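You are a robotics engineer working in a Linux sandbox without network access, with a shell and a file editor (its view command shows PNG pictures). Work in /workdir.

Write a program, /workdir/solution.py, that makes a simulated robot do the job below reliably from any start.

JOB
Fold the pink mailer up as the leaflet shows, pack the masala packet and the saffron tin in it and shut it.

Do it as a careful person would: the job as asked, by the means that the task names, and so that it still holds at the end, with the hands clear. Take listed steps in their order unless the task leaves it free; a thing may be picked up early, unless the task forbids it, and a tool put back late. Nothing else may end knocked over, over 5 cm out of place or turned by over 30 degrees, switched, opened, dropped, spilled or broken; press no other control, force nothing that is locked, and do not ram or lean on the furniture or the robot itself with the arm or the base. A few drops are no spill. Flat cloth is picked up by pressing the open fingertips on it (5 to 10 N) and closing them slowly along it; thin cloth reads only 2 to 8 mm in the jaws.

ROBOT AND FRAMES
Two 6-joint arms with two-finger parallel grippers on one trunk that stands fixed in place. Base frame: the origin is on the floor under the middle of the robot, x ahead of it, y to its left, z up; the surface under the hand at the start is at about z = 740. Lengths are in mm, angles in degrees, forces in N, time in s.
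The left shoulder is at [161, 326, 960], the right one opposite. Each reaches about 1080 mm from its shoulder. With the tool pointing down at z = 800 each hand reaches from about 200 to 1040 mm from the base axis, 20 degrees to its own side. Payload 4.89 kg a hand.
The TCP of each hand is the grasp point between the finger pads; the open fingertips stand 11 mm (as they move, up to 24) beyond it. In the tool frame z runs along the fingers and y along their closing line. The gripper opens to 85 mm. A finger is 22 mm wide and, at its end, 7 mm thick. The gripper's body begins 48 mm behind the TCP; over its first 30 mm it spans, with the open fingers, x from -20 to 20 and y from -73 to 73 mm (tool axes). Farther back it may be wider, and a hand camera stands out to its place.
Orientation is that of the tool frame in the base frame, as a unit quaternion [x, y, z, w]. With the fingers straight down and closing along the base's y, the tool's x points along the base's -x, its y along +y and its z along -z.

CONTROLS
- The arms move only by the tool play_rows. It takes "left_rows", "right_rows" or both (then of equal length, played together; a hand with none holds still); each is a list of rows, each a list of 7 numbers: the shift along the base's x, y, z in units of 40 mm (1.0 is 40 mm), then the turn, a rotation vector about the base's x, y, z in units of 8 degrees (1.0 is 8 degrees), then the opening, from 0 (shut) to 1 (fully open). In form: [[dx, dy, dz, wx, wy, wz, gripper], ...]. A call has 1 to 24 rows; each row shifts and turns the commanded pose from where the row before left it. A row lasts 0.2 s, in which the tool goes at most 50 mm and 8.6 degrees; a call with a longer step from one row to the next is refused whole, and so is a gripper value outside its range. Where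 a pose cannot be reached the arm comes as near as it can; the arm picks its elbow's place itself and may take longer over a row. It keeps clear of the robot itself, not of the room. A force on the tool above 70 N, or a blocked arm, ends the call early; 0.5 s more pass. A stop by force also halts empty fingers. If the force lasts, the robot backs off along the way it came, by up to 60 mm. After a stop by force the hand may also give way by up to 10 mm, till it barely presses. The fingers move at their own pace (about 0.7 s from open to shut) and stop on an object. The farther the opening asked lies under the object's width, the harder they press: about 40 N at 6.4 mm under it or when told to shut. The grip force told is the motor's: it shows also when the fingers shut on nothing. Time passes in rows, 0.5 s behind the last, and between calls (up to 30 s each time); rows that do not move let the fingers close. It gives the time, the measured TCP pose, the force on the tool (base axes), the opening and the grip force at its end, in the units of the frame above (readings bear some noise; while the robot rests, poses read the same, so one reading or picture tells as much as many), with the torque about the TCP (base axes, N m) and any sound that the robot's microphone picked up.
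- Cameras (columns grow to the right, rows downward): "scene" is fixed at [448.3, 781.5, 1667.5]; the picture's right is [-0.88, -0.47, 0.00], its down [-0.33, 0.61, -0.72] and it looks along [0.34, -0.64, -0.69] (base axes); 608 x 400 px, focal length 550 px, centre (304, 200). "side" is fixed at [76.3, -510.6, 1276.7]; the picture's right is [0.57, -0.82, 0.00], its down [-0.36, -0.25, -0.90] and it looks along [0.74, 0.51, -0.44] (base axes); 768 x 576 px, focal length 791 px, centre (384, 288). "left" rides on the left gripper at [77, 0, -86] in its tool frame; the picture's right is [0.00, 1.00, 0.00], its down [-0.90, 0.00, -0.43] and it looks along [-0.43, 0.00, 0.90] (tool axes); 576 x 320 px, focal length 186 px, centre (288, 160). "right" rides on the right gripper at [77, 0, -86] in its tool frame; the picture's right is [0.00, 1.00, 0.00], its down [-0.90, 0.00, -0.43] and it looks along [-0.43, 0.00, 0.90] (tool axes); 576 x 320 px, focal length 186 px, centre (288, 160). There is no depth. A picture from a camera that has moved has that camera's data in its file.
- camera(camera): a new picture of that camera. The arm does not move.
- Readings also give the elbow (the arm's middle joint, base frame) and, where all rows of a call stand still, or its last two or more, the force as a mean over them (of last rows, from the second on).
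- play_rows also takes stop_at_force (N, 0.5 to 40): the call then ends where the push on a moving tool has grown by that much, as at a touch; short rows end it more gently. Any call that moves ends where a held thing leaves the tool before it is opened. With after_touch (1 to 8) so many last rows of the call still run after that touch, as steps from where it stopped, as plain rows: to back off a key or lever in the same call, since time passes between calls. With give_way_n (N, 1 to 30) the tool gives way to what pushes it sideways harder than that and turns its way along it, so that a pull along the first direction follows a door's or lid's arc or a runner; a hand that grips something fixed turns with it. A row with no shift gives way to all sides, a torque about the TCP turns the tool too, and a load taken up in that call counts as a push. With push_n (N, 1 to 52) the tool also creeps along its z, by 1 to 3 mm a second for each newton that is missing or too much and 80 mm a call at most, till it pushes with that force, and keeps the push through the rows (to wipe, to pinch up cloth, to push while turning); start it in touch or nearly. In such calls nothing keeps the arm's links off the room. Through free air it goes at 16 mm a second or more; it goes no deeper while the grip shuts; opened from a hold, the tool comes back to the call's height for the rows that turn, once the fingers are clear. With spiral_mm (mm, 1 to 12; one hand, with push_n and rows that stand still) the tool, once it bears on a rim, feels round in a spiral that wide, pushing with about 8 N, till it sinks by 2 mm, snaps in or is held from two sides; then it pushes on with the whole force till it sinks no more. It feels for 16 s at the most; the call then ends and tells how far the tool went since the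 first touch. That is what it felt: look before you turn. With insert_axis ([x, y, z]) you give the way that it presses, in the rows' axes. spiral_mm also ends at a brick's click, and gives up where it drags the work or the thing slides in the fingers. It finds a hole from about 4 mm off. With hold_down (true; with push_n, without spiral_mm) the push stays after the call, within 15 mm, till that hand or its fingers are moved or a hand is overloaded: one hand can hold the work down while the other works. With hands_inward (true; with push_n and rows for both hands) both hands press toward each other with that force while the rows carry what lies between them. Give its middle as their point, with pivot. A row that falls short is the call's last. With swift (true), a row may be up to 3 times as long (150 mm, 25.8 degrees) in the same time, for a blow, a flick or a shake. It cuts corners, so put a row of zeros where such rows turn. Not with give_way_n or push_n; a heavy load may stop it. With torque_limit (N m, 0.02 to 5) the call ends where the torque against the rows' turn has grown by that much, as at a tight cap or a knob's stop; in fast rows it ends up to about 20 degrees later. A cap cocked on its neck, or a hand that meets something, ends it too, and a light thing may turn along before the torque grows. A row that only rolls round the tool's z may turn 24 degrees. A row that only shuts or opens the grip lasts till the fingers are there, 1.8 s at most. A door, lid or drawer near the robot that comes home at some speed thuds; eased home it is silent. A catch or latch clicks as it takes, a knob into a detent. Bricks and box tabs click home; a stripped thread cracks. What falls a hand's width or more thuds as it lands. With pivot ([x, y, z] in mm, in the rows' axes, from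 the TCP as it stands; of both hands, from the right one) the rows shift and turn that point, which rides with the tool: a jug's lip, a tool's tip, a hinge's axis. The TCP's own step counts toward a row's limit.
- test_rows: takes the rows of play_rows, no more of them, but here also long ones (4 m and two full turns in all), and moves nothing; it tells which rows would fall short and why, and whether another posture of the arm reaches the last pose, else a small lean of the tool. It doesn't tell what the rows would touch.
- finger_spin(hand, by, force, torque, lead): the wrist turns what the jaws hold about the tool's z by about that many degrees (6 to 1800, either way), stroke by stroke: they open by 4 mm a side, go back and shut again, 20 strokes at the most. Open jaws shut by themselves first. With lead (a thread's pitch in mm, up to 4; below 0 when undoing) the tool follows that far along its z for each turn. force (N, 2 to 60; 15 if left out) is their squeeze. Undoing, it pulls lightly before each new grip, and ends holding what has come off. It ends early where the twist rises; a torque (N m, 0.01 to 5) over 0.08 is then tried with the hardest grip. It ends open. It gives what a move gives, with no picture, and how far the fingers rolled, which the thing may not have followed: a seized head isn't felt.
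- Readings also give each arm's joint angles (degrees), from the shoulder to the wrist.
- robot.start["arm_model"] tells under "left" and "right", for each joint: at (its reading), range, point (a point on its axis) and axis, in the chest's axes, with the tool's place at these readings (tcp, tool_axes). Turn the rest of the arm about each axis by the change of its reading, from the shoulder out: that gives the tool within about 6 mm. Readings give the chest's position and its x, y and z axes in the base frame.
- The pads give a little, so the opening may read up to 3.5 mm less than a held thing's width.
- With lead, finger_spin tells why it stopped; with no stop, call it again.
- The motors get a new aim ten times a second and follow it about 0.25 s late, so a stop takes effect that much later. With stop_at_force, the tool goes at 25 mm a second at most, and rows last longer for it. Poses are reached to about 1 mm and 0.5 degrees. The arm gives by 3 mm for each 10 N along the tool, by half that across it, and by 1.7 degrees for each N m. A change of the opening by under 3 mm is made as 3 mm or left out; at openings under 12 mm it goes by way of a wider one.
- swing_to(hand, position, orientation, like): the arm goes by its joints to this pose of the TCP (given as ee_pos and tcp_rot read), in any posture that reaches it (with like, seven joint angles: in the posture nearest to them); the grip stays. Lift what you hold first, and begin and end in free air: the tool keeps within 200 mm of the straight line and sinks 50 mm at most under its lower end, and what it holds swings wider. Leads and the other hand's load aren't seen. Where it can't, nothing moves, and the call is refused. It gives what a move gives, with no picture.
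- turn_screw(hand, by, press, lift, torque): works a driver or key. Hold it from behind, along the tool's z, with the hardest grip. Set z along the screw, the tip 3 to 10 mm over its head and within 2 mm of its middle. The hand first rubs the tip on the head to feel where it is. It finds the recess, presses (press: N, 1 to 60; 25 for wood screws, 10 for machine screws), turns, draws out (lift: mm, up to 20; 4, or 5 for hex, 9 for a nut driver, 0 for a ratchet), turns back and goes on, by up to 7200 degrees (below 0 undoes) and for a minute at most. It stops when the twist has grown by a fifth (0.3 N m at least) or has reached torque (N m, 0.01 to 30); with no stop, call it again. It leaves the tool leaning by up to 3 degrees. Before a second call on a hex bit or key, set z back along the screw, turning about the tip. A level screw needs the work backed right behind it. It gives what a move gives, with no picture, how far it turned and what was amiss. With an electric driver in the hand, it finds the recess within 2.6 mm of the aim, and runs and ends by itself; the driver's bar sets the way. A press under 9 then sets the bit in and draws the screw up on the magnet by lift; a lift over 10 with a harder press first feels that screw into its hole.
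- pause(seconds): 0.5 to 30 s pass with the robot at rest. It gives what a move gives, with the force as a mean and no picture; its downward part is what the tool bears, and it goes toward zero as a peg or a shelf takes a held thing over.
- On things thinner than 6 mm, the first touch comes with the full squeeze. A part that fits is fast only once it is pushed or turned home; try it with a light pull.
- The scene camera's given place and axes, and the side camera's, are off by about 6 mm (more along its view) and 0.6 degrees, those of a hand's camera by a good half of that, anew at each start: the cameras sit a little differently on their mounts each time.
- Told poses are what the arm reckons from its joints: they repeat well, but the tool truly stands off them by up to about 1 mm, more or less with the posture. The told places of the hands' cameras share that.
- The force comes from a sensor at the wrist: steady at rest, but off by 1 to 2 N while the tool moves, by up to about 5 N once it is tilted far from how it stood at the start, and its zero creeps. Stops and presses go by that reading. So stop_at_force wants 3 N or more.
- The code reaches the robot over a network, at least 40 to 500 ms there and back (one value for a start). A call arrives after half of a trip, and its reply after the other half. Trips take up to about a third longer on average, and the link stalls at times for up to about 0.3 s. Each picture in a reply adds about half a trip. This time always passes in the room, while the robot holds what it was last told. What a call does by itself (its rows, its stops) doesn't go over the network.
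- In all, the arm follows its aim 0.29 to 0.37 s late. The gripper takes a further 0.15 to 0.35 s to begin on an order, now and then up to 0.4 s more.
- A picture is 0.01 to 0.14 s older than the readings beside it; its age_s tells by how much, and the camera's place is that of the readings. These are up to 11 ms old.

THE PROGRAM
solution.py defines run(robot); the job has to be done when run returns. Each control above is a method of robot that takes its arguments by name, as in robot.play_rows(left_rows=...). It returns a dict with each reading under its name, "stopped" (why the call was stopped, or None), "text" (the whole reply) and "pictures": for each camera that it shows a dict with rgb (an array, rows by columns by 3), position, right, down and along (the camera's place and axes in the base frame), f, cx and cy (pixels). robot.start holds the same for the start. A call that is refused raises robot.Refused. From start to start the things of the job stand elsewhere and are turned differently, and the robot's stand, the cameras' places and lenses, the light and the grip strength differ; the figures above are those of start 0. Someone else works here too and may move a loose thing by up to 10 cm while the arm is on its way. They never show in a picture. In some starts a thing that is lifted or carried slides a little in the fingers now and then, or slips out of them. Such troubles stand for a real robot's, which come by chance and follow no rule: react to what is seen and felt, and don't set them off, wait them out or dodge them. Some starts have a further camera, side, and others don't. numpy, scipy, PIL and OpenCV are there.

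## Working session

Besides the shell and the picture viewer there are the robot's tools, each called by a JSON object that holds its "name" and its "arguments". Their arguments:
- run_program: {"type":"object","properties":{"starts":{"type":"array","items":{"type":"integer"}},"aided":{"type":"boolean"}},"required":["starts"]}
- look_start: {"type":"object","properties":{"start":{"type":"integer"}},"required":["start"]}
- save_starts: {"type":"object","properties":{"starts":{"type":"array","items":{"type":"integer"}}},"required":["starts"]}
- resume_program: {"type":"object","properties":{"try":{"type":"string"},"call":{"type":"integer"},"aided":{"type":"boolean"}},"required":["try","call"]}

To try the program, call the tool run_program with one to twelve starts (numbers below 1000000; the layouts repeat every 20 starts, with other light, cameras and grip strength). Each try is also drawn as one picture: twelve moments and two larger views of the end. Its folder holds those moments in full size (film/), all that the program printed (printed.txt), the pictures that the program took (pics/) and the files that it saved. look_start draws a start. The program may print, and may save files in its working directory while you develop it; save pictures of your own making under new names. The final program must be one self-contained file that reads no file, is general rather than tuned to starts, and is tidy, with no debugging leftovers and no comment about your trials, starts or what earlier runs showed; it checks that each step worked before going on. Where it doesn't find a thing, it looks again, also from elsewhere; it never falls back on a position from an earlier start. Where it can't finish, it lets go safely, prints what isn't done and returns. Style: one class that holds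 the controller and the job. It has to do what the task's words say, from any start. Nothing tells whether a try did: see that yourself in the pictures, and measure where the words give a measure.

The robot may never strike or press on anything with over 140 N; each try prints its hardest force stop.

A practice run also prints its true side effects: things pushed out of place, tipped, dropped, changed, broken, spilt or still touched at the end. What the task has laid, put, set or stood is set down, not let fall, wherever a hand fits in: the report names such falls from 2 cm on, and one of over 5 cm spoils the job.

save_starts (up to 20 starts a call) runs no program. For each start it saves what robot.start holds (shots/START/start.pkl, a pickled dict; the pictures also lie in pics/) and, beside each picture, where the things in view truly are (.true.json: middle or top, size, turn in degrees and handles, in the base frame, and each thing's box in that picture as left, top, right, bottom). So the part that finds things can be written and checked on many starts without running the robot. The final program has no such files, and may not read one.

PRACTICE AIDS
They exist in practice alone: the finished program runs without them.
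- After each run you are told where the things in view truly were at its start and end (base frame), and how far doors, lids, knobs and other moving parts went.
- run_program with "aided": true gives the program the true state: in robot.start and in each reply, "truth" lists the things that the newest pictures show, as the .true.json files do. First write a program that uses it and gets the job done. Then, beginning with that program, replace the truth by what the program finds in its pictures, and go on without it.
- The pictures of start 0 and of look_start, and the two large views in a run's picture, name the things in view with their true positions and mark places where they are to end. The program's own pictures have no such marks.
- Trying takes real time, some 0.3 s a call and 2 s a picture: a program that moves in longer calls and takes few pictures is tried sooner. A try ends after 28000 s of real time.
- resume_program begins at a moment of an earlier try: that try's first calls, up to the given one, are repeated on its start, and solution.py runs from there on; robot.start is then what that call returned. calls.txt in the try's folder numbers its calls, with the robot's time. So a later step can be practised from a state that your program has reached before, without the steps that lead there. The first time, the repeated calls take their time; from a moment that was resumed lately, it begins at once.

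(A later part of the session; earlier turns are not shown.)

```bash
cd /workdir && sed -n 480,970p job.py
```

```text
        for away in (0, 60, 120):
            self.move({hand: self.vantage(hand, away) for hand in hands}, rest=2)
            views = self.snap([*hands, *self.fixed_cameras])
            guess = {**self.mailer, **expected}
            if max(guess[crease] for crease in FLAT) < 8:
                state = fit("mailer", views, self.mounts, search_blank(views, self.mounts)[0], {"x": 20, "y": 20, "yaw": 8})[0]
                score = agreement("mailer", windows("mailer", views, self.mounts, state, 3, 15), self.mounts, state)
            else:
                state, score = search_mailer(views, self.mounts, guess, [c for c in expected if c in FLAT])
            if score > 0.75:
                self.mailer = state
                return
        raise Unfinished("the mailer is not to be seen")

    def find_item(self, name):
        """Where an item lies on the table, from the last pictures or from new ones."""
        found = search_item(name, self.views, self.mounts)
        for away in (0, 120, 200):
            if found is None:
                self.move({hand: self.vantage(hand, away) for hand in HANDS}, rest=2)
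                found = search_item(name, self.snap(self.mounts), self.mounts)
        if found is None:
            raise Unfinished(f"the {name} is not to be seen")
        return found

    # ---- carrying the items

    def jaws(self, point, yaw, opening, lean=(0, 0, 0)):
        """Jaws round an item whose underside has its middle at this point; they close across the direction yaw."""
        heading = np.array([cos(yaw), sin(yaw), 0])
        return tool_pose(np.add(point, (0, 0, 6 + 25 * norm(lean))), sin(15) * heading + (0, 0, -cos(15)) + lean, -heading, opening)

    def grasp_pose(self, name, hand, item):
        """The pose and heading in which to take an item; the hand leans out as far as its arm's reach asks."""
        point = np.array([item["x"], item["y"], item["z"]])
        outward = unit([*(point[:2] - self.shoulder[hand]), 0])
        yaw = wrap(item["yaw"], 180) if name == PACKET else np.degrees(np.arctan2(outward[1], outward[0]))
        for lean in np.arange(0, 0.7, 0.05):
            pose = self.jaws(point, yaw, 80, lean * outward)
            if norm(pose[1].apply((0, 0, -238))[:2] + pose[0][:2] - self.shoulder[hand]) < WRIST_REACH:
                break
        return pose, yaw, lean

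    def pick(self, name, hand, item):
        """Take an item, aiming by a last look from just above it. Gives its heading in the jaws, or None if it was missed."""
        for _ in range(4):
            pose, yaw, _ = self.grasp_pose(name, hand, item)
            self.move({hand: over(pose, 55)}, rest=2)
            item = search_item(name, self.snap([hand]), self.mounts)
            if item is None:
                return None
            seen, heading, _ = self.grasp_pose(name, hand, item)
            if norm(seen[0] - pose[0]) < 20 and abs(heading - yaw) < 15:
                break
        else:
            return None
        self.move({hand: over(seen, 22)})
        if not self.move({hand: seen}, step=5, stop_at_force=8):
            return None
        self.grip(hand, 43, 3)
        return heading if 45 < self.opening(hand) < 56 else None

    def set_down(self, hand, pose, opening):
        """Lower the held item until it touches, and let go of it."""
        if self.move({hand: over(pose, 14)}, step=20, carrying=True):
            self.move({hand: over(pose, -5)}, step=4, stop_at_force=3)
        self.grip(hand, opening)
        self.move({hand: over(self.aim[hand], 30)})

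    def withdraw(self, hand):
        """From an item's place back to the vantage, round the outside of the mailer."""
        self.grip(hand, max(70.0, self.aim[hand][2]))
        self.move({hand: [over(self.aim[hand], TABLE + 150 - self.tips(hand)[2]), self.vantage(hand, 90), self.vantage(hand)]})

    def free_spot(self, out, item, lane):
        """The bare place nearest to an item that lies beside the mailer's lane and in easy reach."""
        xs, ys = self.edge + np.arange(0, 400, 5.0), out * (lane + np.arange(-50, 300, 5.0))
        shown, _ = plan_view("table", self.views, self.mounts, TABLE, xs, ys)
        grid = np.dstack(np.meshgrid(xs, ys, indexing="ij"))
        bare = (shown > 0.5) | (norm(grid - (item["x"], item["y"]), axis=2) < 70)
        bare = cv2.erode(bare.astype(np.uint8), np.ones((25, 25)), borderValue=0) > 0
        usable = bare & (grid[..., 0] > self.edge + 90) & (norm(grid - self.shoulder[HAND[-out]], axis=2) < WRIST_REACH - 60)
        if not usable.any():
            raise Unfinished("there is no room beside the mailer")
        return np.array([*min(grid[usable], key=lambda p: norm(p - (item["x"], item["y"]))), TABLE])

    def make_room(self, name):
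        """Set an item aside if it lies where the blank or the hands will pass, or at the end of the arm's reach."""
        item = self.find_item(name)
        middle = self.world(MIDDLE)[1]
        out = 1 if item["y"] > middle else -1
        hand, lane = HAND[-out], 300 + max(0, out * middle)
        if out * item["y"] > lane and not self.grasp_pose(name, hand, item)[2]:
            return True
        spot = self.free_spot(out, item, lane + 15)
        self.move({hand: over(self.grasp_pose(name, hand, item)[0], 130)})
        heading = self.pick(name, hand, item)
        if heading is not None:
            turn = about_z(np.clip(heading, -30, 30) - heading)
            p, R, opening = self.aim[hand]
            goal = np.array([*(spot[:2] + turn.apply(p - self.tips(hand))[:2]), p[2]]), turn * R, opening
            if self.move({hand: [over(self.aim[hand], 25), over(goal, 25)]}, step=25, carrying=True):
                self.set_down(hand, goal, 70)
        self.withdraw(hand)
        self.look()
        return False

    def peek(self, hand, name):
        """Where an item lies in the open box, as (u, v, turn), or None."""
        self.move({hand: [over(self.aim[hand], max(0, TABLE + 110 - self.tips(hand)[2])), self.pose((0, 10, 145), (0, sin(15), -cos(15)), opening=60)]}, rest=2)
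        item = search_item(name, self.snap([hand]), self.mounts, TABLE + CARD)
        if item is None:
            return None
        u, v, _ = self.local(np.array([item["x"], item["y"], TABLE]))
        return (u, v, wrap(item["yaw"] - self.mailer["yaw"] - 90, 180)) if abs(u) < 80 and abs(v) < 54 else None

    def bring(self, name, u, v):
        """Carry an item from the table into the box. Gives the hand that did it, or None."""
        item = self.find_item(name)
        side = -1 if item["y"] > self.mailer["y"] else 1
        hand = HAND[side]
        self.move({hand: [self.vantage(hand, 90), over(self.grasp_pose(name, hand, item)[0], 130)]})
        heading = self.mailer["yaw"] + 90
        place = self.jaws(self.world((u, v, CARD)), heading, 43, about_z(self.mailer["yaw"]).apply((0.05 * (u < 0) * -1, 0, 0)))
        beside = self.jaws(self.world((side * 220, 20, 0)), heading, 43)
        if self.pick(name, hand, item) is not None:
            way = [over(self.aim[hand], 30), over(beside, 30), over(beside, 85), over(place, 82)]
            if self.move({hand: way}, step=25, carrying=True) and self.opening(hand) > 45:
                self.snap([hand])
                self.set_down(hand, place, 57)
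                return hand
        self.withdraw(hand)
        return None

    def pack_tin(self):
        """The open jaws fit only the middle of the box: the tin is set down there and pushed on to the right."""
        hand = self.bring(TIN, 15, 23)
        tin = hand and self.peek(hand, TIN)
        if tin:
            way = [(tin[0] - 44, 100), (tin[0] - 44, 14), (10, 14), (2, 14), (2, 110)]
            self.move({hand: [self.pose((u, tin[1] + 3, z), (0, sin(15), -cos(15))) for u, z in way[:1]]}, rest=2)
            self.move({hand: [self.pose((u, tin[1] + 3, z), (0, sin(15), -cos(15))) for u, z in way[1:]]}, step=15)
            tin = self.peek(hand, TIN)
        self.look()
        return bool(tin) and 36 < tin[0] < 49

    def pack_packet(self):
        hand = self.bring(PACKET, -19, 3)
        packet = hand and self.peek(hand, PACKET)
        self.look()
        return bool(packet) and packet[1] - 44 - 25 * abs(sin(packet[2])) > -48

    # ---- laying the blank at the table's edge

    def stroke(self, middle, yaw):
        """Both hands' ways for a slide that brings the blank's middle and its yaw to these values, or None."""
        spots = np.array([(side * u, v, 0.0) for side, hand in HAND.items() for panel, points in DRAG_SPOTS.items() for u, v in points
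                          if self.mailer.get(f"{hand} {panel}", self.mailer.get(panel, 0)) < 8])
        start, turn = self.world(MIDDLE), wrap(yaw - self.mailer["yaw"])
        shares = np.linspace(0, 1, int(abs(turn) / 5) + 2)
        tracks = np.array([start + k * (middle - start) + about_z(self.mailer["yaw"] + k * turn).apply(spots - MIDDLE) for k in shares])
        borne = (tracks[..., 0].min(0) > self.edge + 28) & (tracks[..., 0].max(0) < self.edge + 330)
        left, right = (borne & (norm(tracks[..., :2] - self.shoulder[hand], axis=2).max(0) < WRIST_REACH) for hand in HANDS)
        gap = (tracks[:, :, None, 1] - tracks[:, None, :, 1]).min(0) * (left[:, None] & right[None])
        if gap.max() < 170:
            return None
        return {hand: [tool_pose(tracks[i, spot] + (0, 0, CARD), camera=about_z((k - 0.5) * turn).apply((-1, 0, 0))) for i, k in enumerate(shares)]
                for hand, spot in zip(HANDS, np.unravel_index(gap.argmax(), gap.shape))}

    def slide(self, ways):
        self.move({h: [over(w[0], 130), over(w[0], 30)] for h, w in ways.items()})
        self.move({h: [over(w[0], 3), pressing(w[0], 12)] for h, w in ways.items()}, step=20, rest=1)
        self.move({h: [pressing(p, 12) for p in w[1:]] for h, w in ways.items()}, step=20, rest=1)
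        self.move({h: [over(w[-1], 8), over(w[-1], 130)] for h, w in ways.items()})

    def place(self, slack=1.0):
        """Slide the blank, stroke by stroke, until it lies square with its base just inside the table's edge."""
        for _ in range(12):
            turn, middle = wrap(-90 - self.mailer["yaw"]), self.world(MIDDLE)
            if abs(self.mailer["x"] - self.edge - INSET) + 3.5 * abs(turn) < 7 * slack and abs(self.mailer["y"]) < 25 * slack:
                return True
            centre = np.array([self.edge + 140, 0, TABLE])
            options = [(np.array([self.edge + INSET + MIDDLE[1], 0, TABLE]), turn)] if abs(turn) < 50 else []
            options += [(centre, np.clip(turn, -most, most)) for most in (90, 70, 50, 30) if middle[0] < self.edge + 175]
            ways = next(filter(None, (self.stroke(goal, self.mailer["yaw"] + by) for goal, by in options + [(centre, 0)])), None)
            if ways is None:
                return False
            self.slide(ways)
            self.look({"x": self.mailer["x"]})
        return False

    # ---- front and back wall

    def front_push(self, hinge_v, radius, angle, pitch):
        """A fingertip under the card that stands out toward the robot from this hinge."""
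        out, normal = np.array([0, -cos(angle), sin(angle)]), np.array([0, sin(angle), cos(angle)])
        return self.pose((32, hinge_v, CARD / 2) + radius * out - CARD / 2 * normal, (0, sin(pitch), -cos(pitch)), toward=normal)

    def raise_back(self):
        """Hold the back wall down and tilt the base up against it: the crease then keeps the lid off the table."""
        self.place(1.5)
        way = [self.front_push(54, 158, a, 55) for a in (-10, *range(0, 51, 5))]
        wait, spot = self.shifted(way[0], (0, -35, 0)), self.pin(-30, 84, 10)
        self.move({"left": over(spot, 80), "right": over(wait, 90)})
        self.hold("left", spot)
        self.move({"right": [wait, way[0]]})
        self.move({"right": way[1:]}, step=15)
        self.move({"right": way[-3:0:-2] + [wait, over(wait, 140)]})
        self.lift("left", 110)
        self.look({"back": 20})
        return self.mailer["back"] > 12

    def rod(self, angle, u=48):
        """The right hand's shut fingers, from the side, under the far end of the lid."""
        out, normal = np.array([0, cos(angle), sin(angle)]), np.array([0, -sin(angle), cos(angle)])
        return self.pose((u, 54, CARD / 2) + 202 * out - 10 * normal, (-cos(30), 0, -sin(30)), camera=(0, 0, 1))

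    def fold_back(self):
        ready, spot = self.rod(8, u=150), self.pin(-25, -1, 0, 66)
        self.move({"left": over(self.pin(-25, 0, 0, 40), 100), "right": over(ready, 150)})
        self.hold("left", spot, height=45)
        self.move({"right": [ready, self.rod(8)]})
        self.move({"right": [self.rod(a) for a in range(15, 141, 5)]}, step=30)
        self.move({"right": [self.rod(a) for a in range(130, 59, -10)] + [self.rod(60, u=190)]})
        self.move({"left": [over(spot, 8), self.shifted(spot, (0, -20, 25)), self.shifted(spot, (0, -20, 80))]})
        self.look({"back": 68})
        return self.mailer["back"] > 50

    def fold_front(self):
        self.place(2.5)
        under, spot = self.front_push(-54, 50, -30, 55), self.pin(-42, 12, 22, 10)
        wait = self.shifted(under, (0, -35, 0))
        self.move({"left": over(spot, 110), "right": over(wait, 110)})
        self.hold("left", spot, 24)
        self.move({"right": [wait, under]})
        way = [self.front_push(-54, 48, a, np.interp(a, (60, 130), (55, 35))) for a in range(-20, 141, 10)]
        self.move({"right": way}, step=12)
        self.move({"right": way[-2:7:-2] + [over(wait, 60), over(wait, 140)]})
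        self.lift("left", 110)
        self.look({"front": 66})
        return self.mailer["front"] > 50

    # ---- ears and side walls

    def hold_base(self, side, ready):
        """The other hand holds the base down, while the hand of this side waits at the ready pose."""
        spot = self.pin(-side * 28, 4, 8, 8)
        self.move({HAND[-side]: over(spot, 110), HAND[side]: ready})
        self.hold(HAND[-side], spot, 22)

    def ear_push(self, side, end, angle):
        up, inward = np.array([0, end * cos(68), sin(68)]), np.array([0, -end * sin(68), cos(68)])
        across = np.array([side, 0, 0])
        out, normal = across * cos(angle) + inward * sin(angle), inward * cos(angle) - across * sin(angle)
        point = (side * 85, end * 54, CARD / 2) + np.interp(angle, (0, 90), (26, 14)) * up + 39 * out - CARD / 2 * normal
        return self.pose(point, (-side * cos(35), 0, -sin(35)), toward=normal)

    def fold_ears(self, side):
        """Both ears of a side are bent far past square, so that they spring back to square."""
        hand = HAND[side]
        front, front_low, middle, back_low, clear = (self.pose((side * 165, v, z), (-side * cos(35), 0, -sin(35)))
                                                     for v, z in ((-95, 140), (-95, 22), (0, 30), (95, 22), (0, 110)))
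        self.hold_base(side, front)
        self.move({hand: front_low})
        for end, after in ((-1, back_low), (1, clear)):
            self.move({hand: [self.ear_push(side, end, a) for a in (-25, *range(0, 161, 10))]}, step=12)
            self.move({hand: [self.ear_push(side, end, a) for a in range(140, 39, -20)] + [middle, after]})
        self.lift(HAND[-side], 110)
        ears = [hand + " front ear", hand + " back ear"]
        self.look({"front": 60, "back": 60, **dict.fromkeys(ears, 88)})
        return min(self.mailer[ear] for ear in ears) > 60

    def wall_push(self, side, u, v, z, lean, pitch, opening=50.0):
        """The inner fingertip at this point of a side."""
        along = np.array([-side * sin(lean), cos(lean) * sin(pitch), -cos(lean) * cos(pitch)])
        return self.pose((side * u, v, z), along, (0, -cos(pitch), -sin(pitch)), opening, finger=(-side, 0, 0))

    def raise_flap(self, side):
        """Bend a side flap up from where it overhangs the table."""
        def at(angle, v=-37):
            return self.wall_push(side, 88 + 112 * cos(angle) + 7 * sin(angle), v, 112 * sin(angle) - 12 * cos(angle), 0, 56, 0.0)

        hand = HAND[side]
        self.place(2.0)
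        self.hold_base(side, self.wall_push(side, 200, -75, 100, 0, 56, 0.0))
        self.move({hand: [at(-8, -75), at(-8)]})
        self.move({hand: [at(a) for a in range(0, 101, 10)]}, step=20)
        self.move({hand: [at(80), at(60), at(40), at(40, -80), over(at(40, -80), 110)]})
        self.lift(HAND[-side], 110)
        self.look({hand + " wall": 48})
        return self.mailer[hand + " wall"] > 32

    def ear_jaws(self, z, opening):
        return self.pose((85, 8, z), (0, sin(28), -cos(28)), opening=opening)

    def square_walls(self):
        """The left fingers draw their ears together, which stands both long walls up; the right hand pinches its ears to keep them so."""
        def tips(z, opening):
            return self.pose((-90, 0, z), camera=(-1, 0, 0), opening=opening)

        self.move({"left": tips(150, 85), "right": self.ear_jaws(130, 32)})
        self.move({"left": tips(75, 85), "right": self.ear_jaws(105, 32)})
        self.move({"left": tips(56, 85)}, step=10, rest=1)
        for z, opening in ((52, 65), (46, 45), (41, 24), (44, 34)):
            self.move({"left": tips(z, opening)}, rest=2)
        self.move({"right": self.ear_jaws(22, 32)}, step=25)
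        self.grip("right", 0, 3)
        self.expect_between("right", 1.5, 7, "the ears")
        self.lift("left", 110)
        inward = np.clip(self.edge + 70 - self.mailer["x"], 0, 60)
        self.move({"right": [self.shifted(self.aim["right"], (0, inward, z)) for z in (0, -5)]}, step=15)
        self.look({"x": self.mailer["x"] + inward, "front": 86, "back": 85}, ["left"])
        return min(self.mailer["front"], self.mailer["back"]) > 78

    def wall_jaws(self, side, z, opening, u=84.8, v=20):
        return self.pose((side * u, v, z), (0, sin(33), -cos(33)), opening=opening)

    def roll_wall(self, side):
        """Raise a side wall, roll its lining over the ears, pinch the two together and press the rim till the tabs click."""
        hand = HAND[side]
        way = [self.wall_push(side, 88 + 112 * cos(a) + 7 * sin(a), -12, 112 * sin(a) - 6 * cos(a), 32, 45) for a in range(30, 91, 10)]
        self.move({hand: [self.wall_push(side, 225, -25, z, 32, 45) for z in (150, 52)] + way[:1]})
        self.move({hand: way}, step=20)
        way = [(88 - 46 * sin(a) + 6 * cos(a), np.interp(a, (0, 90), (-12, 0)), 72 + 40 * cos(a),
                np.interp(a, (20, 90), (32, 8)), np.interp(a, (0, 90), (45, 20))) for a in range(15, 91, 15)]
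        way += [(41, 4, 59, 5, 22), (43, 9, 47, 2, 26), (47, 14, 37, 0, 30)]
        self.move({hand: [self.wall_push(side, *point) for point in way]}, step=10)
        for pose in (self.wall_jaws(side, 30, 34, u=78), self.wall_jaws(side, 30, 16), self.wall_jaws(side, 28, 0)):
            self.move({hand: pose}, rest=3)
        self.expect_between(hand, 7, 12.5, "the rolled wall")
        self.grip(hand, 14)
        self.clicks = 0
        self.move({hand: [self.wall_jaws(side, 16, 14), self.wall_jaws(side, 1, 14)]}, step=6, rest=1)
        self.move({hand: self.wall_jaws(side, 28, 14, v=8)})
        return self.clicks > 0

    def hold_wall(self):
        self.grip("left", 0, 3)
        self.expect_between("left", 7, 12.5, "the left wall")
        self.move({"left": over(self.aim["left"], -4)})

    def let_go(self, hands):
        self.move({hand: (*self.aim[hand][:2], 24.0) for hand in hands}, rest=2)
        self.move({hand: over(self.aim[hand], 130) for hand in hands})

    def lock_walls(self):
        rolled = {"wall": 90, "rim": 88, "lining": 92}
        if not (self.square_walls() and self.roll_wall(-1)):
            raise Stuck("the left wall is not locked")
        self.hold_wall()
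        self.let_go(["right"])
        self.look({"left " + part: angle for part, angle in rolled.items()}, ["right"])
        if not self.roll_wall(1):
            raise Stuck("the right wall is not locked")
        self.let_go(HANDS)
        self.look({"front": 88, "back": 88, **{f"{hand} {part}": angle for hand in HANDS for part, angle in rolled.items()}})
        return min(self.mailer[crease] for crease in ("front", "back", "left wall", "right wall")) > 78

    # ---- the lid

    def lid_axes(self, lid):
        """The lid's hinge, its way from the hinge and its inner normal."""
        slope = 88 + lid
        return np.array([0, 54 + 65 * cos(88), CARD / 2 + 65 * sin(88)]), np.array([0, cos(slope), sin(slope)]), np.array([0, -sin(slope), cos(slope)])

    def tuck_jaws(self, angle, u, opening):
        hinge, up, inward = self.lid_axes(0)
        out = up * cos(angle) + inward * sin(angle)
        return self.pose(hinge + 104.6 * up + 36 * out + (u, 0, 0), (-1, 0, 0), out, opening)

    def crease_tuck(self):
        self.move({"left": [self.wall_jaws(-1, 110, 30, v=-20), self.wall_jaws(-1, 28, 30, v=8)]})
        self.hold_wall()
        self.move({"right": [self.pose((170, -20, 230), (-1, 0, -1), opening=40), self.tuck_jaws(0, 130, 40), self.tuck_jaws(0, 50, 40)]})
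        self.grip("right", 0, 3)
        self.expect_between("right", 1.5, 5, "the tuck")
        self.move({"right": [self.tuck_jaws(a, 50, 0) for a in (*range(8, 105, 8), *range(96, 55, -8))]})
        self.grip("right", 36)
        self.move({"right": self.tuck_jaws(56, 150, 36)})
        self.let_go(["left"])
        self.look({"tuck": 53})
        return self.mailer["tuck"] > 35

    def wing_jaws(self, side, wing, lid, back=0.0, opening=0.0):
        hinge, up, inward = self.lid_axes(lid)
        out = np.array([side * cos(wing), 0, 0]) + inward * sin(wing)
        along = -(out * sin(35) + up * cos(35))
        return self.pose(hinge + (side * 77, 0, 0) + 56 * up + 26 * out - back * along, along, out, opening)

    def fold_wings(self):
        """Both hands fold the wings and tip the lid by them until they have entered the box."""
        def both(poses):
            return {hand: [self.wing_jaws(side, *pose) for pose in poses] for side, hand in HAND.items()}

        self.move(both([(0, 0, 90, 40), (0, 0, 0, 40)]))
        self.move(both([(0, 0)]), rest=3)
        for hand in HANDS:
            self.expect_between(hand, 1.5, 5, "its wing")
        self.move(both([(a, 0) for a in range(8, 97, 8)] + [(np.interp(a, (20, 36), (96, 92)), a) for a in range(4, 37, 4)]))

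    def leave_wing(self, side):
        self.grip(HAND[side], 34)
        self.move({HAND[side]: self.wing_jaws(side, 92, 36, 80, 34)})

    def astride(self, lid, tuck, at):
        """One fingertip on the tuck, this far from its crease, the other on the lid."""
        hinge, up, inward = self.lid_axes(lid)
        along_lid, off_lid = 104.6 + at * cos(tuck) + CARD / 2 * sin(tuck), at * sin(tuck) - CARD / 2 * cos(tuck)
        front = hinge + along_lid * up + off_lid * inward
        rear = hinge + (along_lid - np.sqrt(56 ** 2 - (off_lid + CARD / 2) ** 2)) * up - CARD / 2 * inward
        return self.pose((front + rear) / 2 + (15, 0, 0), np.cross((1, 0, 0), front - rear), (1, 0, 0), 56.0)

    def tuck_in(self):
        """The right hand bends the tuck under and brings the lid down, while the left one steadies the box."""
        self.fold_wings()
        self.leave_wing(1)
        first = self.astride(36, 56, 44)
        self.move({"right": [self.pose((150, -90, 230), camera=(1, -1, 0), opening=56), over(first, 70), first]})
        self.leave_wing(-1)
        rim = self.pose((-93.5, -5, 66.6), (sin(20), 0, -cos(20)), camera=(-1, 0, 0))
        self.move({"left": [self.pose((-150, -80, 130), (1, 1, -2), camera=(-1, -1, 0)), self.shifted(rim, (-25, 0, 30))]})
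        self.hold("left", rim, 14, 12)
        way = [(np.interp(tuck, (56, 114), (37, 48)), tuck, 44) for tuck in range(60, 115, 6)]
        way += [(53, 117, 44), (58, 116, 41), (63, 112, 36), (68, 106, 29), (73, 99, 21), (78, 90, 12)]
        self.move({"right": [self.astride(*point) for point in way]}, step=8)
        self.lift("right", 100)
        self.lift("left", 100)
        self.look({"lid": 75, "tuck": 100, "left wing": 89, "right wing": 89})
        return self.mailer["lid"] > 55 and min(self.mailer[crease] for crease in ("tuck", "left wing", "right wing")) > 70

    def press_lid(self):
        above, near, home = (self.pose((0, -30, z), (0, sin(10), -cos(10))) for z in (170, 115, 61))
        self.move({"right": [above, near]})
        self.move({"right": home}, step=6, rest=2)
        height = self.tips("right")[2] - TABLE
        self.lift("right", 100)
        self.look({"lid": 90, "tuck": 90})
        return height < 71 and self.mailer["lid"] > 84

    # ---- the job

    def attempt(self, what, tries, step, *arguments):
        """Repeat a step until its own check passes."""
        for _ in range(tries):
            try:
                if step(*arguments):
                    return
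            except Stuck as trouble:
                print(f"{what}: {trouble}")
                self.back_off()
                self.look()
        raise Unfinished("it did not work")

    def steps(self):
        return [("find the blank", 1, self.survey),
                ("clear the packet out of the way", 5, self.make_room, PACKET),
                ("clear the tin out of the way", 5, self.make_room, TIN),
                ("lay the blank at the table's edge", 2, self.place),
                ("crease the back wall", 3, self.raise_back),
                ("fold the back wall", 3, self.fold_back),
                ("fold the front wall", 3, self.fold_front),
                ("fold the right ears", 3, self.fold_ears, 1),
                ("fold the left ears", 3, self.fold_ears, -1),
                ("raise the left wall", 3, self.raise_flap, -1),
                ("raise the right wall", 3, self.raise_flap, 1),
                ("roll the side walls in", 1, self.lock_walls),
                ("pack the tin", 5, self.pack_tin),
                ("pack the packet", 5, self.pack_packet),
                ("fold the tuck", 3, self.crease_tuck),
                ("tuck the lid in", 1, self.tuck_in),
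                ("press the lid shut", 3, self.press_lid)]

    def run(self, first=0):
        steps = self.steps()
        for index, step in enumerate(steps[first:], first):
            try:
                self.attempt(*step)
            except (Unfinished, Stuck, self.robot.Refused) as trouble:
                print(f"Stopped at '{step[0]}': {trouble}. Not done: {', '.join(s[0] for s in steps[index:])}.")
                return
        print("The mailer is folded, packed and shut.")


def run(robot):
    Job(robot).run()
```

```bash
cd /workdir && cat dbg.py flt.py
```

```text
# development wrapper: logs to log.txt, saves camera replies and checkpoints
import pickle,time,sys,os,re,numpy as np,cv2,job
from job import *
np.set_printoptions(precision=1,suppress=True,linewidth=220)
def short(n):
    n=n.replace('pink mailer ','')
    for a,b in (('front wall','front'),('back wall','back'),('tuck flap','tuck'),('outer wall','wall'),('wall top','rim'),('inner wall','lining'),('lid wing','wing')): n=n.replace(a,b)
    return n
def ab(n): return n[0].upper()+''.join(w[:2] for w in n.split()[1:]) if ' ' in n else n[:2].upper()
class Tap:
    def __init__(s,robot,d): s.r,s.d,s.start,s.Refused=robot,d,robot.start,robot.Refused
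    def __getattr__(s,name):
        def f(**k):
            r=getattr(s.r,name)(**k); s.d.called(name,k,r); return r
        return f
class Dbg(job.Job):
    film=()
    def __init__(s,robot,n=0):
        s.f=open('log.txt','w'); s.n=n; s.th={}; s.shots=[]; s.fresh=set(); s.t0=time.time(); s.idx=0; os.makedirs('d',exist_ok=True); s.raw=robot; s.nlook=0; s.label=''
        super().__init__(Tap(robot,s)); s.eat(robot.start)
    def log(s,*a): print(*a,file=s.f,flush=True)
    def eat(s,r):
        for t in r.get('truth') or []: s.th[short(t['name'])]=t; s.fresh.add(short(t['name']))
    def tstate(s):
        m=s.th.get('pink mailer')
        return m and dict(x=m['centre'][0],y=m['centre'][1],yaw=m['yaw'],**{k:s.th[k]['now'] for k in FLAT if k in s.th and k in s.fresh})
    def called(s,name,k,r):
        s.n+=1; s.eat(r)
        if name=='camera':
            c=k['camera']; p=dict(r['pictures'][c]); p['rgb']=cv2.imencode('.png',np.ascontiguousarray(p['rgb']))[1]
            s.shots.append((c,p,{k:v for k,v in s.reply.items() if k.startswith(HANDS)})); return
        if name!='play_rows': return
        s.fresh=set(); s.eat(r); o=''; fr=sys._getframe(2)
        while fr.f_code.co_name in('move','grip','lift','hold','f'): fr=fr.f_back
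        for h in HANDS:
            if h+'_rows' not in k and np.linalg.norm(r[h+'_force'])<4: continue
            tp=np.array(r[h+'_ee_pos'])+Rot.from_quat(r[h+'_tcp_rot']).apply([0,0,reach(r[h+'_gripper_width'])]); f=r[h+'_force']
            if s.mailer: tp=s.local(tp); f=about_z(-s.mailer['yaw']).apply(f)
            o+=f" {h[0].upper()}({tp[0]:.0f},{tp[1]:.0f},{tp[2]:.0f}) F({f[0]:.0f},{f[1]:.0f},{f[2]:.0f}) w{r[h+'_gripper_width']:.1f}"
        for l in r['text'].split('\n'):
            if l and not l.startswith(('t:','left_','right_','chest','left joints allow','right joints allow')) and l!=r['stopped']: o+=' | '+l[:150]
        if r['stopped']: o+=' STOP '+r['stopped'][:200]
        ang=' '.join(f"{ab(c)}={s.th[c]['now']:.0f}" for c in FLAT if c in s.fresh and abs(s.th[c]['now'])>2)
        s.log(f"  {s.n} t={r['t']:.0f} {fr.f_code.co_name}{o}"+(' ~ '+ang if ang else ''))
        if fr.f_code.co_name in s.film:
            for c in s.filmcams: s.eat(s.raw.camera(camera=c)); s.n+=1
    filmcams=('scene',)
    def dump(s,kind,**k):
        s.nlook+=1; pickle.dump(dict(kind=kind,shots=s.shots,mounts=s.mounts,mailer=s.mailer,edge=s.edge,truth=s.tstate(),th=dict(s.th),fresh=set(s.fresh),label=s.label,**k),open(f'd/{s.nlook:02d}_{kind}.pkl','wb')); s.shots=[]
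    def report(s,tag):
        m,t=s.mailer,s.tstate(); o=f"#{s.n} {tag}{s.nlook} in {m['x']-s.edge:.1f} y {m['y']:.1f} yaw {m['yaw']:.1f}"
        if t: o+=f" err({m['x']-t['x']:.1f},{m['y']-t['y']:.1f},{wrap(m['yaw']-t['yaw']):.1f})"
        for c in FLAT:
            tv=t.get(c) if t else None
            if abs(m[c])>4 or abs(tv or 0)>4: o+=f" {ab(c)}={m[c]:.0f}"+(f"/{tv:.0f}" if tv is not None else '')
        s.log(o)
    def survey(s):
        r=super().survey(); s.dump('survey'); s.report('survey'); s.log('# edge',s.edge,{c:m.round(1).tolist() for c,m in s.mounts.items()}); return r
    def look(s,expected=None,hands=HANDS):
        before=dict(s.mailer); t=time.process_time()
        try: super().look(expected,hands)
        finally: s.dump('look',before=before,expected=expected); s.report(f'({time.process_time()-t:.1f}s) look')
    def snap(s,cameras):
        v=super().snap(cameras); name=sys._getframe(1).f_code.co_name
        if name not in ('look','survey'):
            s.dump(name)
            for n in (PACKET,TIN):
                if n in s.fresh and n in s.th:
                    t=s.th[n]; e=search_item(n,v,s.mounts,TABLE+CARD*(name=='peek'))
                    if np.linalg.norm(np.array(t['centre'])-v[0]['position'])<260: s.log(f"#{s.n} {name}{s.nlook} {n[:3]} true{s.local(np.array(t['centre']))} {wrap(t['yaw']-s.mailer['yaw']-90,180):.0f} tilt {t['tilt']}",e and f"err({e['x']-t['centre'][0]:.1f},{e['y']-t['centre'][1]:.1f},{wrap(e['yaw']-t['yaw'],180)*(n==PACKET):.1f})")
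        return v
    def attempt(s,what,tries,step,*a):
        s.idx=[x[0] for x in s.steps()].index(what); s.label=what
        pickle.dump(dict(n=s.n,state={k:getattr(s,k) for k in('aim','mounts','mailer','edge')}),open(f'd/ck{s.idx:02d}.ck','wb'))
        s.log(f"== {s.idx} {what} call {s.n} t={s.reply['t']:.0f} real {time.time()-s.t0:.0f}")
        def wrapped(*a):
            try: r=step(*a)
            except Exception as e: s.log('!! ',type(e).__name__,str(e)[:200]); raise
            if not r: s.log('!! check failed')
            return r
        super().attempt(what,tries,wrapped,*a)
    def restore(s,run,idx):
        import glob; c=pickle.load(open(glob.glob(f'/workdir/runs/{run}*/d/ck{idx:02d}.ck')[0],'rb')); s.n=c['n']; s.__dict__.update(c['state'])
import sys,re
for l in open(sys.argv[1]):
    l=l.rstrip()
    if l.startswith(('==','!!')) or l.startswith('#') and len(sys.argv)>2: print(l[:170]); continue
    if l.startswith('#'): continue
    x=[p.split('~')[0].strip() for p in l.split('|')[1:]]; x=[' '.join(w for w in p.split() if 'pad' not in w) for p in x]; x=[p for p in x if p!='touch:']
    if x or 'STOP' in l: print('  ',' '.join(l.split()[:3]),*x,l[l.index('STOP'):].split('~')[0] if 'STOP' in l else '')
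```

{"name": "run_program", "arguments": {"starts": [24,25], "aided": true}}

```text
start 24: the program ran to its end; ended at 172 s after 101 calls; force stops 0; side effects: none; picture: runs/023_start24/film.png
truly, at the start (base frame, mm): pink mailer middle [734.0, -31.0, 741.0], turned -73.0 degrees; masala packet middle [805.0, 284.0, 749.0], turned 86.0 degrees; pink mailer inside top [738.0, -30.0, 743.0], turned -73.0 degrees; saffron tin middle [905.0, -335.0, 749.0], turned -39.0 degrees; pink mailer left inner wall middle [679.0, 153.0, 741.0], turned to 0.0 degrees (shut 90.0, open 0.0); pink mailer left wall top middle [689.0, 119.0, 741.0], turned to 0.0 degrees (shut 90.0, open 0.0); pink mailer left outer wall middle [699.0, 85.0, 741.0], turned to -0.0 degrees (shut 90.0, open 0.0); pink mailer left back ear middle [784.0, 97.0, 741.0], turned to 0.0 degrees (shut 90.0, open 0.0); pink mailer left front ear middle [621.0, 48.0, 741.0], turned to -0.0 degrees (shut 90.0, open 0.0); pink mailer right front ear middle [684.0, -160.0, 741.0], turned to -0.0 degrees (shut 90.0, open 0.0); pink mailer right inner wall middle [789.0, -215.0, 741.0], turned to 0.0 degrees (shut 90.0, open 0.0); pink mailer right wall top middle [779.0, -181.0, 741.0], turned to 0.0 degrees (shut 90.0, open 0.0); pink mailer left lid wing middle [869.0, 115.0, 741.0], turned to 0.0 degrees (shut 90.0, open 0.0); pink mailer right outer wall middle [769.0, -147.0, 741.0], turned to -0.0 degrees (shut 90.0, open 0.0); pink mailer front wall middle [651.0, -56.0, 741.0], turned to 0.0 degrees (shut 90.0, open 0.0); pink mailer back wall middle [817.0, -6.0, 741.0], turned to -0.0 degrees (shut 90.0, open 0.0)
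truly, at the end (base frame, mm): pink mailer middle [699.0, -1.0, 760.0], turned -89.0 degrees; masala packet middle [805.0, 325.0, 749.0], turned 30.0 degrees; pink mailer inside top [703.0, -1.0, 760.0], turned -89.0 degrees; saffron tin middle [905.0, -335.0, 749.0], turned -39.0 degrees; pink mailer right front ear middle [620.0, -111.0, 790.0], turned to 0.0 degrees (shut 90.0, open 0.0); pink mailer left front ear middle [618.0, 107.0, 790.0], turned to 0.1 degrees (shut 90.0, open 0.0); pink mailer right wall top middle [701.0, -158.0, 761.0], turned to -0.1 degrees (shut 90.0, open 0.0); pink mailer left wall top middle [698.0, 156.0, 761.0], turned to -0.4 degrees (shut 90.0, open 0.0); pink mailer right inner wall middle [701.0, -193.0, 762.0], turned to 0.1 degrees (shut 90.0, open 0.0); pink mailer left inner wall middle [698.0, 191.0, 762.0], turned to 0.4 degrees (shut 90.0, open 0.0); pink mailer right outer wall middle [700.0, -122.0, 761.0], turned to 1.0 degrees (shut 90.0, open 0.0); pink mailer left outer wall middle [698.0, 120.0, 761.0], turned to 1.0 degrees (shut 90.0, open 0.0); pink mailer front wall middle [618.0, -2.0, 791.0], turned to 1.3 degrees (shut 90.0, open 0.0); pink mailer right back ear middle [782.0, -109.0, 742.0], turned to 0.0 degrees (shut 90.0, open 0.0); pink mailer left back ear middle [780.0, 108.0, 742.0], turned to 0.1 degrees (shut 90.0, open 0.0); pink mailer back wall middle [782.0, -1.0, 742.0], turned to 19.9 degrees (shut 90.0, open 0.0)
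truly, parts that move: pink mailer left inner wall turns from 90 (shut) to 0 (open) degrees: 0 at the start, 0 to 0.6 on the way, 0.4 at the end; pink mailer left wall top turns from 90 (shut) to 0 (open) degrees: 0 at the start, -0.6 to 0.5 on the way, -0.4 at the end; pink mailer left outer wall turns from 90 (shut) to 0 (open) degrees: -0 at the start, -0.1 to 2 on the way, 1 at the end; pink mailer left back ear turns from 90 (shut) to 0 (open) degrees: 0 at the start, 0 to 0.1 on the way, 0.1 at the end; pink mailer left front ear turns from 90 (shut) to 0 (open) degrees: -0 at the start, -0 to 0.1 on the way, 0.1 at the end; pink mailer right front ear turns from 90 (shut) to 0 (open) degrees: -0 at the start, -0 to -0 on the way, 0 at the end; pink mailer right inner wall turns from 90 (shut) to 0 (open) degrees: 0 at the start, 0 to 0.4 on the way, 0.1 at the end; pink mailer right wall top turns from 90 (shut) to 0 (open) degrees: 0 at the start, -0.3 to 0 on the way, -0.1 at the end
Stopped at 'crease the back wall': it did not work. Not done: crease the back wall, fold the back wall, fold the front wall, fold the right ears, fold the left ears, raise the left wall, raise the right wall, roll the side walls in, pack the tin, pack the packet, fold the tuck, tuck the lid in, press the lid shut.

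start 25: the program ran to its end; ended at 11 s after 11 calls; force stops 0; side effects: none; picture: runs/023_start25/film.png
truly, at the start (base frame, mm): pink mailer middle [806.0, 127.0, 741.0], turned 176.0 degrees; masala packet middle [646.0, 343.0, 749.0], turned 122.0 degrees; pink mailer inside top [806.0, 123.0, 743.0], turned 176.0 degrees; saffron tin middle [632.0, -144.0, 749.0], turned 7.0 degrees; pink mailer right front ear middle [704.0, 220.0, 741.0], turned to -0.0 degrees (shut 90.0, open 0.0); pink mailer right inner wall middle [614.0, 141.0, 741.0], turned to 0.0 degrees (shut 90.0, open 0.0); pink mailer right wall top middle [650.0, 139.0, 741.0], turned to 0.0 degrees (shut 90.0, open 0.0); pink mailer tuck flap middle [787.0, -125.0, 741.0], turned to -0.0 degrees (shut 90.0, open 0.0); pink mailer right lid wing middle [692.0, -37.0, 741.0], turned to 0.0 degrees (shut 90.0, open 0.0); pink mailer right outer wall middle [685.0, 136.0, 741.0], turned to -0.0 degrees (shut 90.0, open 0.0); pink mailer lid middle [793.0, -44.0, 741.0], turned to -0.0 degrees (shut 90.0, open 0.0); pink mailer right back ear middle [691.0, 50.0, 741.0], turned to 0.0 degrees (shut 90.0, open 0.0); pink mailer front wall middle [813.0, 213.0, 741.0], turned to 0.0 degrees (shut 90.0, open 0.0); pink mailer back wall middle [800.0, 40.0, 741.0], turned to -0.0 degrees (shut 90.0, open 0.0); pink mailer left lid wing middle [894.0, -52.0, 741.0], turned to 0.0 degrees (shut 90.0, open 0.0)
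truly, at the end (base frame, mm): pink mailer middle [806.0, 127.0, 741.0], turned 176.0 degrees; masala packet middle [646.0, 343.0, 749.0], turned 122.0 degrees; pink mailer inside top [806.0, 123.0, 743.0], turned 176.0 degrees; saffron tin middle [632.0, -144.0, 749.0], turned 7.0 degrees; pink mailer front wall middle [813.0, 213.0, 741.0], turned to 0.0 degrees (shut 90.0, open 0.0); pink mailer tuck flap middle [787.0, -125.0, 741.0], turned to -0.0 degrees (shut 90.0, open 0.0); pink mailer left front ear middle [921.0, 204.0, 741.0], turned to -0.0 degrees (shut 90.0, open 0.0); pink mailer left outer wall middle [927.0, 118.0, 741.0], turned to -0.0 degrees (shut 90.0, open 0.0); pink mailer left lid wing middle [894.0, -52.0, 741.0], turned to 0.0 degrees (shut 90.0, open 0.0); pink mailer lid middle [793.0, -44.0, 741.0], turned to -0.0 degrees (shut 90.0, open 0.0); pink mailer back wall middle [800.0, 40.0, 741.0], turned to -0.0 degrees (shut 90.0, open 0.0); pink mailer left wall top middle [962.0, 115.0, 741.0], turned to 0.0 degrees (shut 90.0, open 0.0); pink mailer right front ear middle [704.0, 220.0, 741.0], turned to -0.0 degrees (shut 90.0, open 0.0); pink mailer left back ear middle [908.0, 34.0, 741.0], turned to 0.0 degrees (shut 90.0, open 0.0); pink mailer right outer wall middle [685.0, 136.0, 741.0], turned to -0.0 degrees (shut 90.0, open 0.0); pink mailer left inner wall middle [998.0, 112.0, 741.0], turned to 0.0 degrees (shut 90.0, open 0.0)
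truly, parts that move: pink mailer right front ear turns from 90 (shut) to 0 (open) degrees: -0 at the start, -0 to -0 on the way, -0 at the end; pink mailer right inner wall turns from 90 (shut) to 0 (open) degrees: 0 at the start, 0 to 0 on the way, 0 at the end; pink mailer right wall top turns from 90 (shut) to 0 (open) degrees: 0 at the start, 0 to 0 on the way, 0 at the end; pink mailer tuck flap turns from 90 (shut) to 0 (open) degrees: -0 at the start, -0 to -0 on the way, -0 at the end; pink mailer right lid wing turns from 90 (shut) to 0 (open) degrees: 0 at the start, 0 to 0 on the way, 0 at the end; pink mailer right outer wall turns from 90 (shut) to 0 (open) degrees: -0 at the start, -0 to -0 on the way, -0 at the end; pink mailer lid turns from 90 (shut) to 0 (open) degrees: -0 at the start, -0 to -0 on the way, -0 at the end; pink mailer right back ear turns from 90 (shut) to 0 (open) degrees: 0 at the start, 0 to 0 on the way, 0 at the end
Stopped at 'clear the packet out of the way': there is no room beside the mailer. Not done: clear the packet out of the way, clear the tin out of the way, lay the blank at the table's edge, crease the back wall, fold the back wall, fold the front wall, fold the right ears, fold the left ears, raise the left wall, raise the right wall, roll the side walls in, pack the tin, pack the packet, fold the tuck, tuck the lid in, press the lid shut.
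```

```bash
cd /workdir; cat runs/023_start24/log.txt; cat runs/023_start25/log.txt
```

```text
== 0 find the blank call 0 t=0 real 0
  1 t=3 survey L(740,138,990) F(0,1,-0) w0.0 R(740,-202,990) F(-0,-0,-0) w0.0
  4 t=8 survey L(740,138,990) F(0,0,0) w0.0 R(740,-202,990) F(-0,-0,-0) w0.0
  7 t=12 survey L(621,160,951) F(0,-0,0) w0.0 R(621,-160,951) F(1,1,-1) w0.0
#11 survey1 in 63.0 y -32.1 yaw -72.9 err(1.5,-1.1,0.1)
# edge 672.5 {'scene': [3.2, 1.9, -9.1, -0.5, 0.3, -0.5], 'right': [1.3, 1.3, 6.3, -0.3, 0.8, -0.5], 'left': [-2.7, 4.9, -5.5, -0.1, 0.5, -0.1], 'side': [6.8, -2.2, 8.3, -0.2, -0.2, -0.3]}
== 1 clear the packet out of the way call 11 t=12 real 10
  12 t=20 make_room L(-280,160,137) F(-0,-0,-0) w79.9
  13 t=22 pick L(-281,160,61) F(0,0,-0) w79.9
#14 pick2 mas true[-281.7  159.4    9. ] 69 tilt 0 err(1.5,0.9,0.5)
  15 t=24 pick L(-282,162,29) F(-0,1,-0) w79.9
  16 t=26 pick L(-282,162,7) F(0,0,0) w79.9
  17 t=28 pick L(-283,162,3) F(-1,-2,8) w49.9
  18 t=31 make_room L(-321,175,23) F(0,0,-1) w49.9
  19 t=32 set_down L(-321,175,13) F(0,0,-1) w49.9
  20 t=34 set_down L(-321,174,3) F(0,1,1) w49.9 STOP stopped in row 5 (left hand): the force on the tool changed by as much as was asked; the commanded pose now lies on the row's line, as far along as the tool got
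  21 t=36 set_down L(-321,173,8) F(-0,-0,0) w70.1
  22 t=37 set_down L(-321,173,38) F(0,-0,-0) w70.1
  23 t=39 withdraw L(-321,173,38) F(0,-0,-1) w70.1
  24 t=43 withdraw L(-217,-52,211) F(1,-0,1) w0.0
  25 t=45 look L(-217,-51,211) F(1,-0,1) w0.0 R(89,-146,210) F(-1,1,-1) w0.0
#29 (0.4s) look3 in 62.5 y -32.0 yaw -72.9 err(1.0,-1.0,0.1)
!! check failed
== 2 clear the tin out of the way call 29 t=45 real 25
== 3 lay the blank at the table's edge call 29 t=45 real 25
  30 t=51 slide L(-119,26,34) F(0,-0,0) w0.0 R(191,22,33) F(-0,0,0) w0.0
  31 t=53 slide L(-120,26,2) F(-2,-2,12) w0.0 R(191,22,2) F(-0,-3,12) w0.0
  32 t=56 slide L(-147,29,3) F(6,-1,11) w0.0 R(147,-64,2) F(2,5,12) w0.0
  33 t=58 slide L(-150,29,133) F(0,0,-0) w0.0 R(146,-67,133) F(0,0,-1) w0.0
  34 t=60 look L(-216,-51,211) F(1,-0,-0) w0.0 R(89,-146,210) F(-0,1,-1) w0.0
#38 (0.4s) look4 in 33.9 y -10.3 yaw -84.1 err(1.4,-1.3,-0.1)
  39 t=66 slide L(-190,23,34) F(0,0,0) w0.0 R(191,21,33) F(-0,-1,0) w0.0
  40 t=68 slide L(-190,23,3) F(-1,-3,13) w0.0 R(191,22,3) F(-0,1,11) w0.0
  41 t=70 slide L(-197,30,3) F(3,-4,13) w0.0 R(182,-8,2) F(3,5,11) w0.0
  42 t=71 slide L(-199,29,133) F(-0,1,-0) w0.0 R(181,-12,133) F(0,-0,-1) w0.0
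  43 t=74 look L(-178,-65,211) F(1,-0,0) w0.0 R(141,-100,211) F(-1,1,-1) w0.0
#47 (0.4s) look5 in 26.8 y -4.4 yaw -87.6 err(1.3,-1.4,0.4)
  48 t=80 slide L(-191,23,34) F(0,0,-0) w0.0 R(191,21,34) F(-0,0,0) w0.0
  49 t=81 slide L(-191,23,2) F(-1,-3,13) w0.0 R(191,22,2) F(1,-2,12) w0.0
  50 t=83 slide L(-192,24,3) F(4,-4,13) w0.0 R(189,9,3) F(2,5,11) w0.0
  51 t=85 slide L(-194,24,134) F(-0,1,-0) w0.0 R(188,7,133) F(0,-0,-0) w0.0
  52 t=87 look L(-167,-69,211) F(0,-0,0) w0.0 R(153,-85,210) F(-1,1,-1) w0.0
#56 (0.4s) look6 in 23.8 y -2.5 yaw -88.8 err(1.3,-1.5,0.2)
  57 t=93 slide L(-191,24,34) F(0,0,0) w0.0 R(191,21,34) F(0,-0,0) w0.0
  58 t=95 slide L(-191,24,3) F(-1,-3,13) w0.0 R(192,21,3) F(1,-3,12) w0.0
  59 t=96 slide L(-191,24,3) F(2,-1,11) w0.0 R(191,17,2) F(3,5,12) w0.0
  60 t=98 slide L(-193,23,134) F(-0,0,-0) w0.0 R(190,13,134) F(-0,-0,-0) w0.0
  61 t=101 look L(-164,-70,211) F(1,0,0) w0.0 R(157,-77,211) F(-0,1,-1) w0.0
#65 (0.4s) look7 in 22.6 y -1.9 yaw -89.3 err(1.1,-0.9,0.7)
== 4 crease the back wall call 65 t=101 real 58
  66 t=106 raise_back L(-22,86,85) F(0,0,-0) w0.0 R(33,-144,54) F(-1,1,-1) w0.0
  67 t=109 raise_back L(-22,85,30) F(0,0,0) w0.0
  68 t=111 raise_back L(-22,85,3) F(-2,-5,18) w0.0
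  69 t=112 raise_back L(-22,85,3) F(-2,-5,18) w0.0 R(34,-109,-36) F(-1,1,-2) w0.0
  70 t=116 raise_back L(-22,86,3) F(-1,-2,18) w0.0 R(33,-55,113) F(-1,0,-3) w0.0 ~ FR=6 BA=48
  71 t=119 raise_back L(-22,86,3) F(-2,-2,17) w0.0 R(33,-143,104) F(-1,1,-2) w0.0 ~ BA=17
  72 t=120 raise_back L(-22,85,104) F(0,-0,0) w0.0 ~ BA=17
  73 t=123 look L(-163,-69,212) F(1,-1,1) w0.0 R(158,-75,211) F(-1,0,-1) w0.0 ~ BA=17
#77 (2.6s) look8 in 24.4 y -3.4 yaw -89.0 err(-0.1,-2.4,0.0) FR=35/1 BA=-0/17 Lfrea=11/0 Lwa=7/1 Rfrea=11/0
!! check failed
  78 t=130 raise_back L(-22,84,85) F(1,0,0) w0.0 R(33,-143,54) F(-1,1,-2) w0.0 ~ BA=17
  79 t=132 raise_back L(-22,85,31) F(0,1,1) w0.0 ~ BA=17
  80 t=134 raise_back L(-22,85,3) F(-4,-7,18) w0.0 ~ BA=17
  81 t=136 raise_back L(-22,85,3) F(-4,-8,18) w0.0 R(32,-108,-36) F(-1,1,-2) w0.0 ~ BA=17
  82 t=139 raise_back L(-22,86,3) F(-3,-4,17) w0.0 R(32,-56,113) F(-1,0,-2) w0.0 ~ FR=3 BA=49
  83 t=142 raise_back L(-22,86,3) F(-3,-4,16) w0.0 R(33,-143,103) F(-1,1,-2) w0.0 ~ BA=19
  84 t=144 raise_back L(-21,85,105) F(0,-0,0) w0.0 ~ BA=19
  85 t=146 look L(-165,-70,211) F(1,-1,0) w0.0 R(156,-78,210) F(-1,0,-1) w0.0 ~ BA=19
#89 (1.6s) look9 in 25.1 y -3.2 yaw -89.1 err(-0.4,-2.2,0.9) FR=39/1 BA=-0/19 Lfrea=13/0 Lwa=8/1 Rfrea=12/0 Rli=4/0
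!! check failed
  90 t=153 raise_back L(-22,85,85) F(0,0,0) w0.0 R(32,-143,53) F(-1,1,-1) w0.0 ~ BA=19
  91 t=154 raise_back L(-22,85,31) F(0,0,0) w0.0 ~ BA=19
  92 t=156 raise_back L(-22,85,3) F(-2,-4,16) w0.0 ~ BA=19
  93 t=158 raise_back L(-22,85,3) F(-1,-4,16) w0.0 R(33,-109,-37) F(-1,1,-1) w0.0 ~ BA=19
  94 t=161 raise_back L(-22,86,3) F(-3,-3,18) w0.0 R(32,-55,113) F(-0,0,-2) w0.0 ~ FR=3 BA=49
  95 t=165 raise_back L(-22,86,3) F(-3,-2,16) w0.0 R(32,-142,103) F(-1,1,-2) w0.0 ~ BA=20
  96 t=167 raise_back L(-22,85,104) F(0,0,-1) w0.0 ~ BA=20
  97 t=170 look L(-164,-72,212) F(1,-0,0) w0.0 R(156,-77,209) F(-1,1,-1) w0.0 ~ BA=20
#101 (1.4s) look10 in 25.7 y -3.3 yaw -89.0 err(-0.8,-2.3,-0.0) FR=41/1 BA=-0/20 Lfrea=13/0 Lwa=10/1 Lri=-6/-0 Rfrea=13/0 Rri=4/-0 Rli=5/0
!! check failed
== 0 find the blank call 0 t=0 real 0
  1 t=3 survey L(770,290,990) F(0,0,0) w0.0 R(770,-50,990) F(1,1,-1) w0.0
  4 t=7 survey L(770,290,990) F(-0,0,0) w0.0 R(770,-50,990) F(0,-0,-1) w0.0
  7 t=10 survey L(849,160,951) F(1,1,1) w0.0 R(849,-160,951) F(-0,3,1) w0.0
#11 survey1 in -94.5 y 127.5 yaw 175.6 err(-1.0,0.5,-0.4)
# edge 899.5 {'scene': [-1.0, 3.0, 2.6, 0.5, -0.1, -0.3], 'right': [-1.0, 3.7, 3.7, 0.2, -0.2, -0.0], 'left': [1.3, -0.4, -2.9, -0.0, -0.3, -0.3], 'side': [-2.4, 1.2, 0.1, 0.2, 0.1, 0.1]}
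== 1 clear the packet out of the way call 11 t=10 real 9
!!  Unfinished there is no room beside the mailer
```

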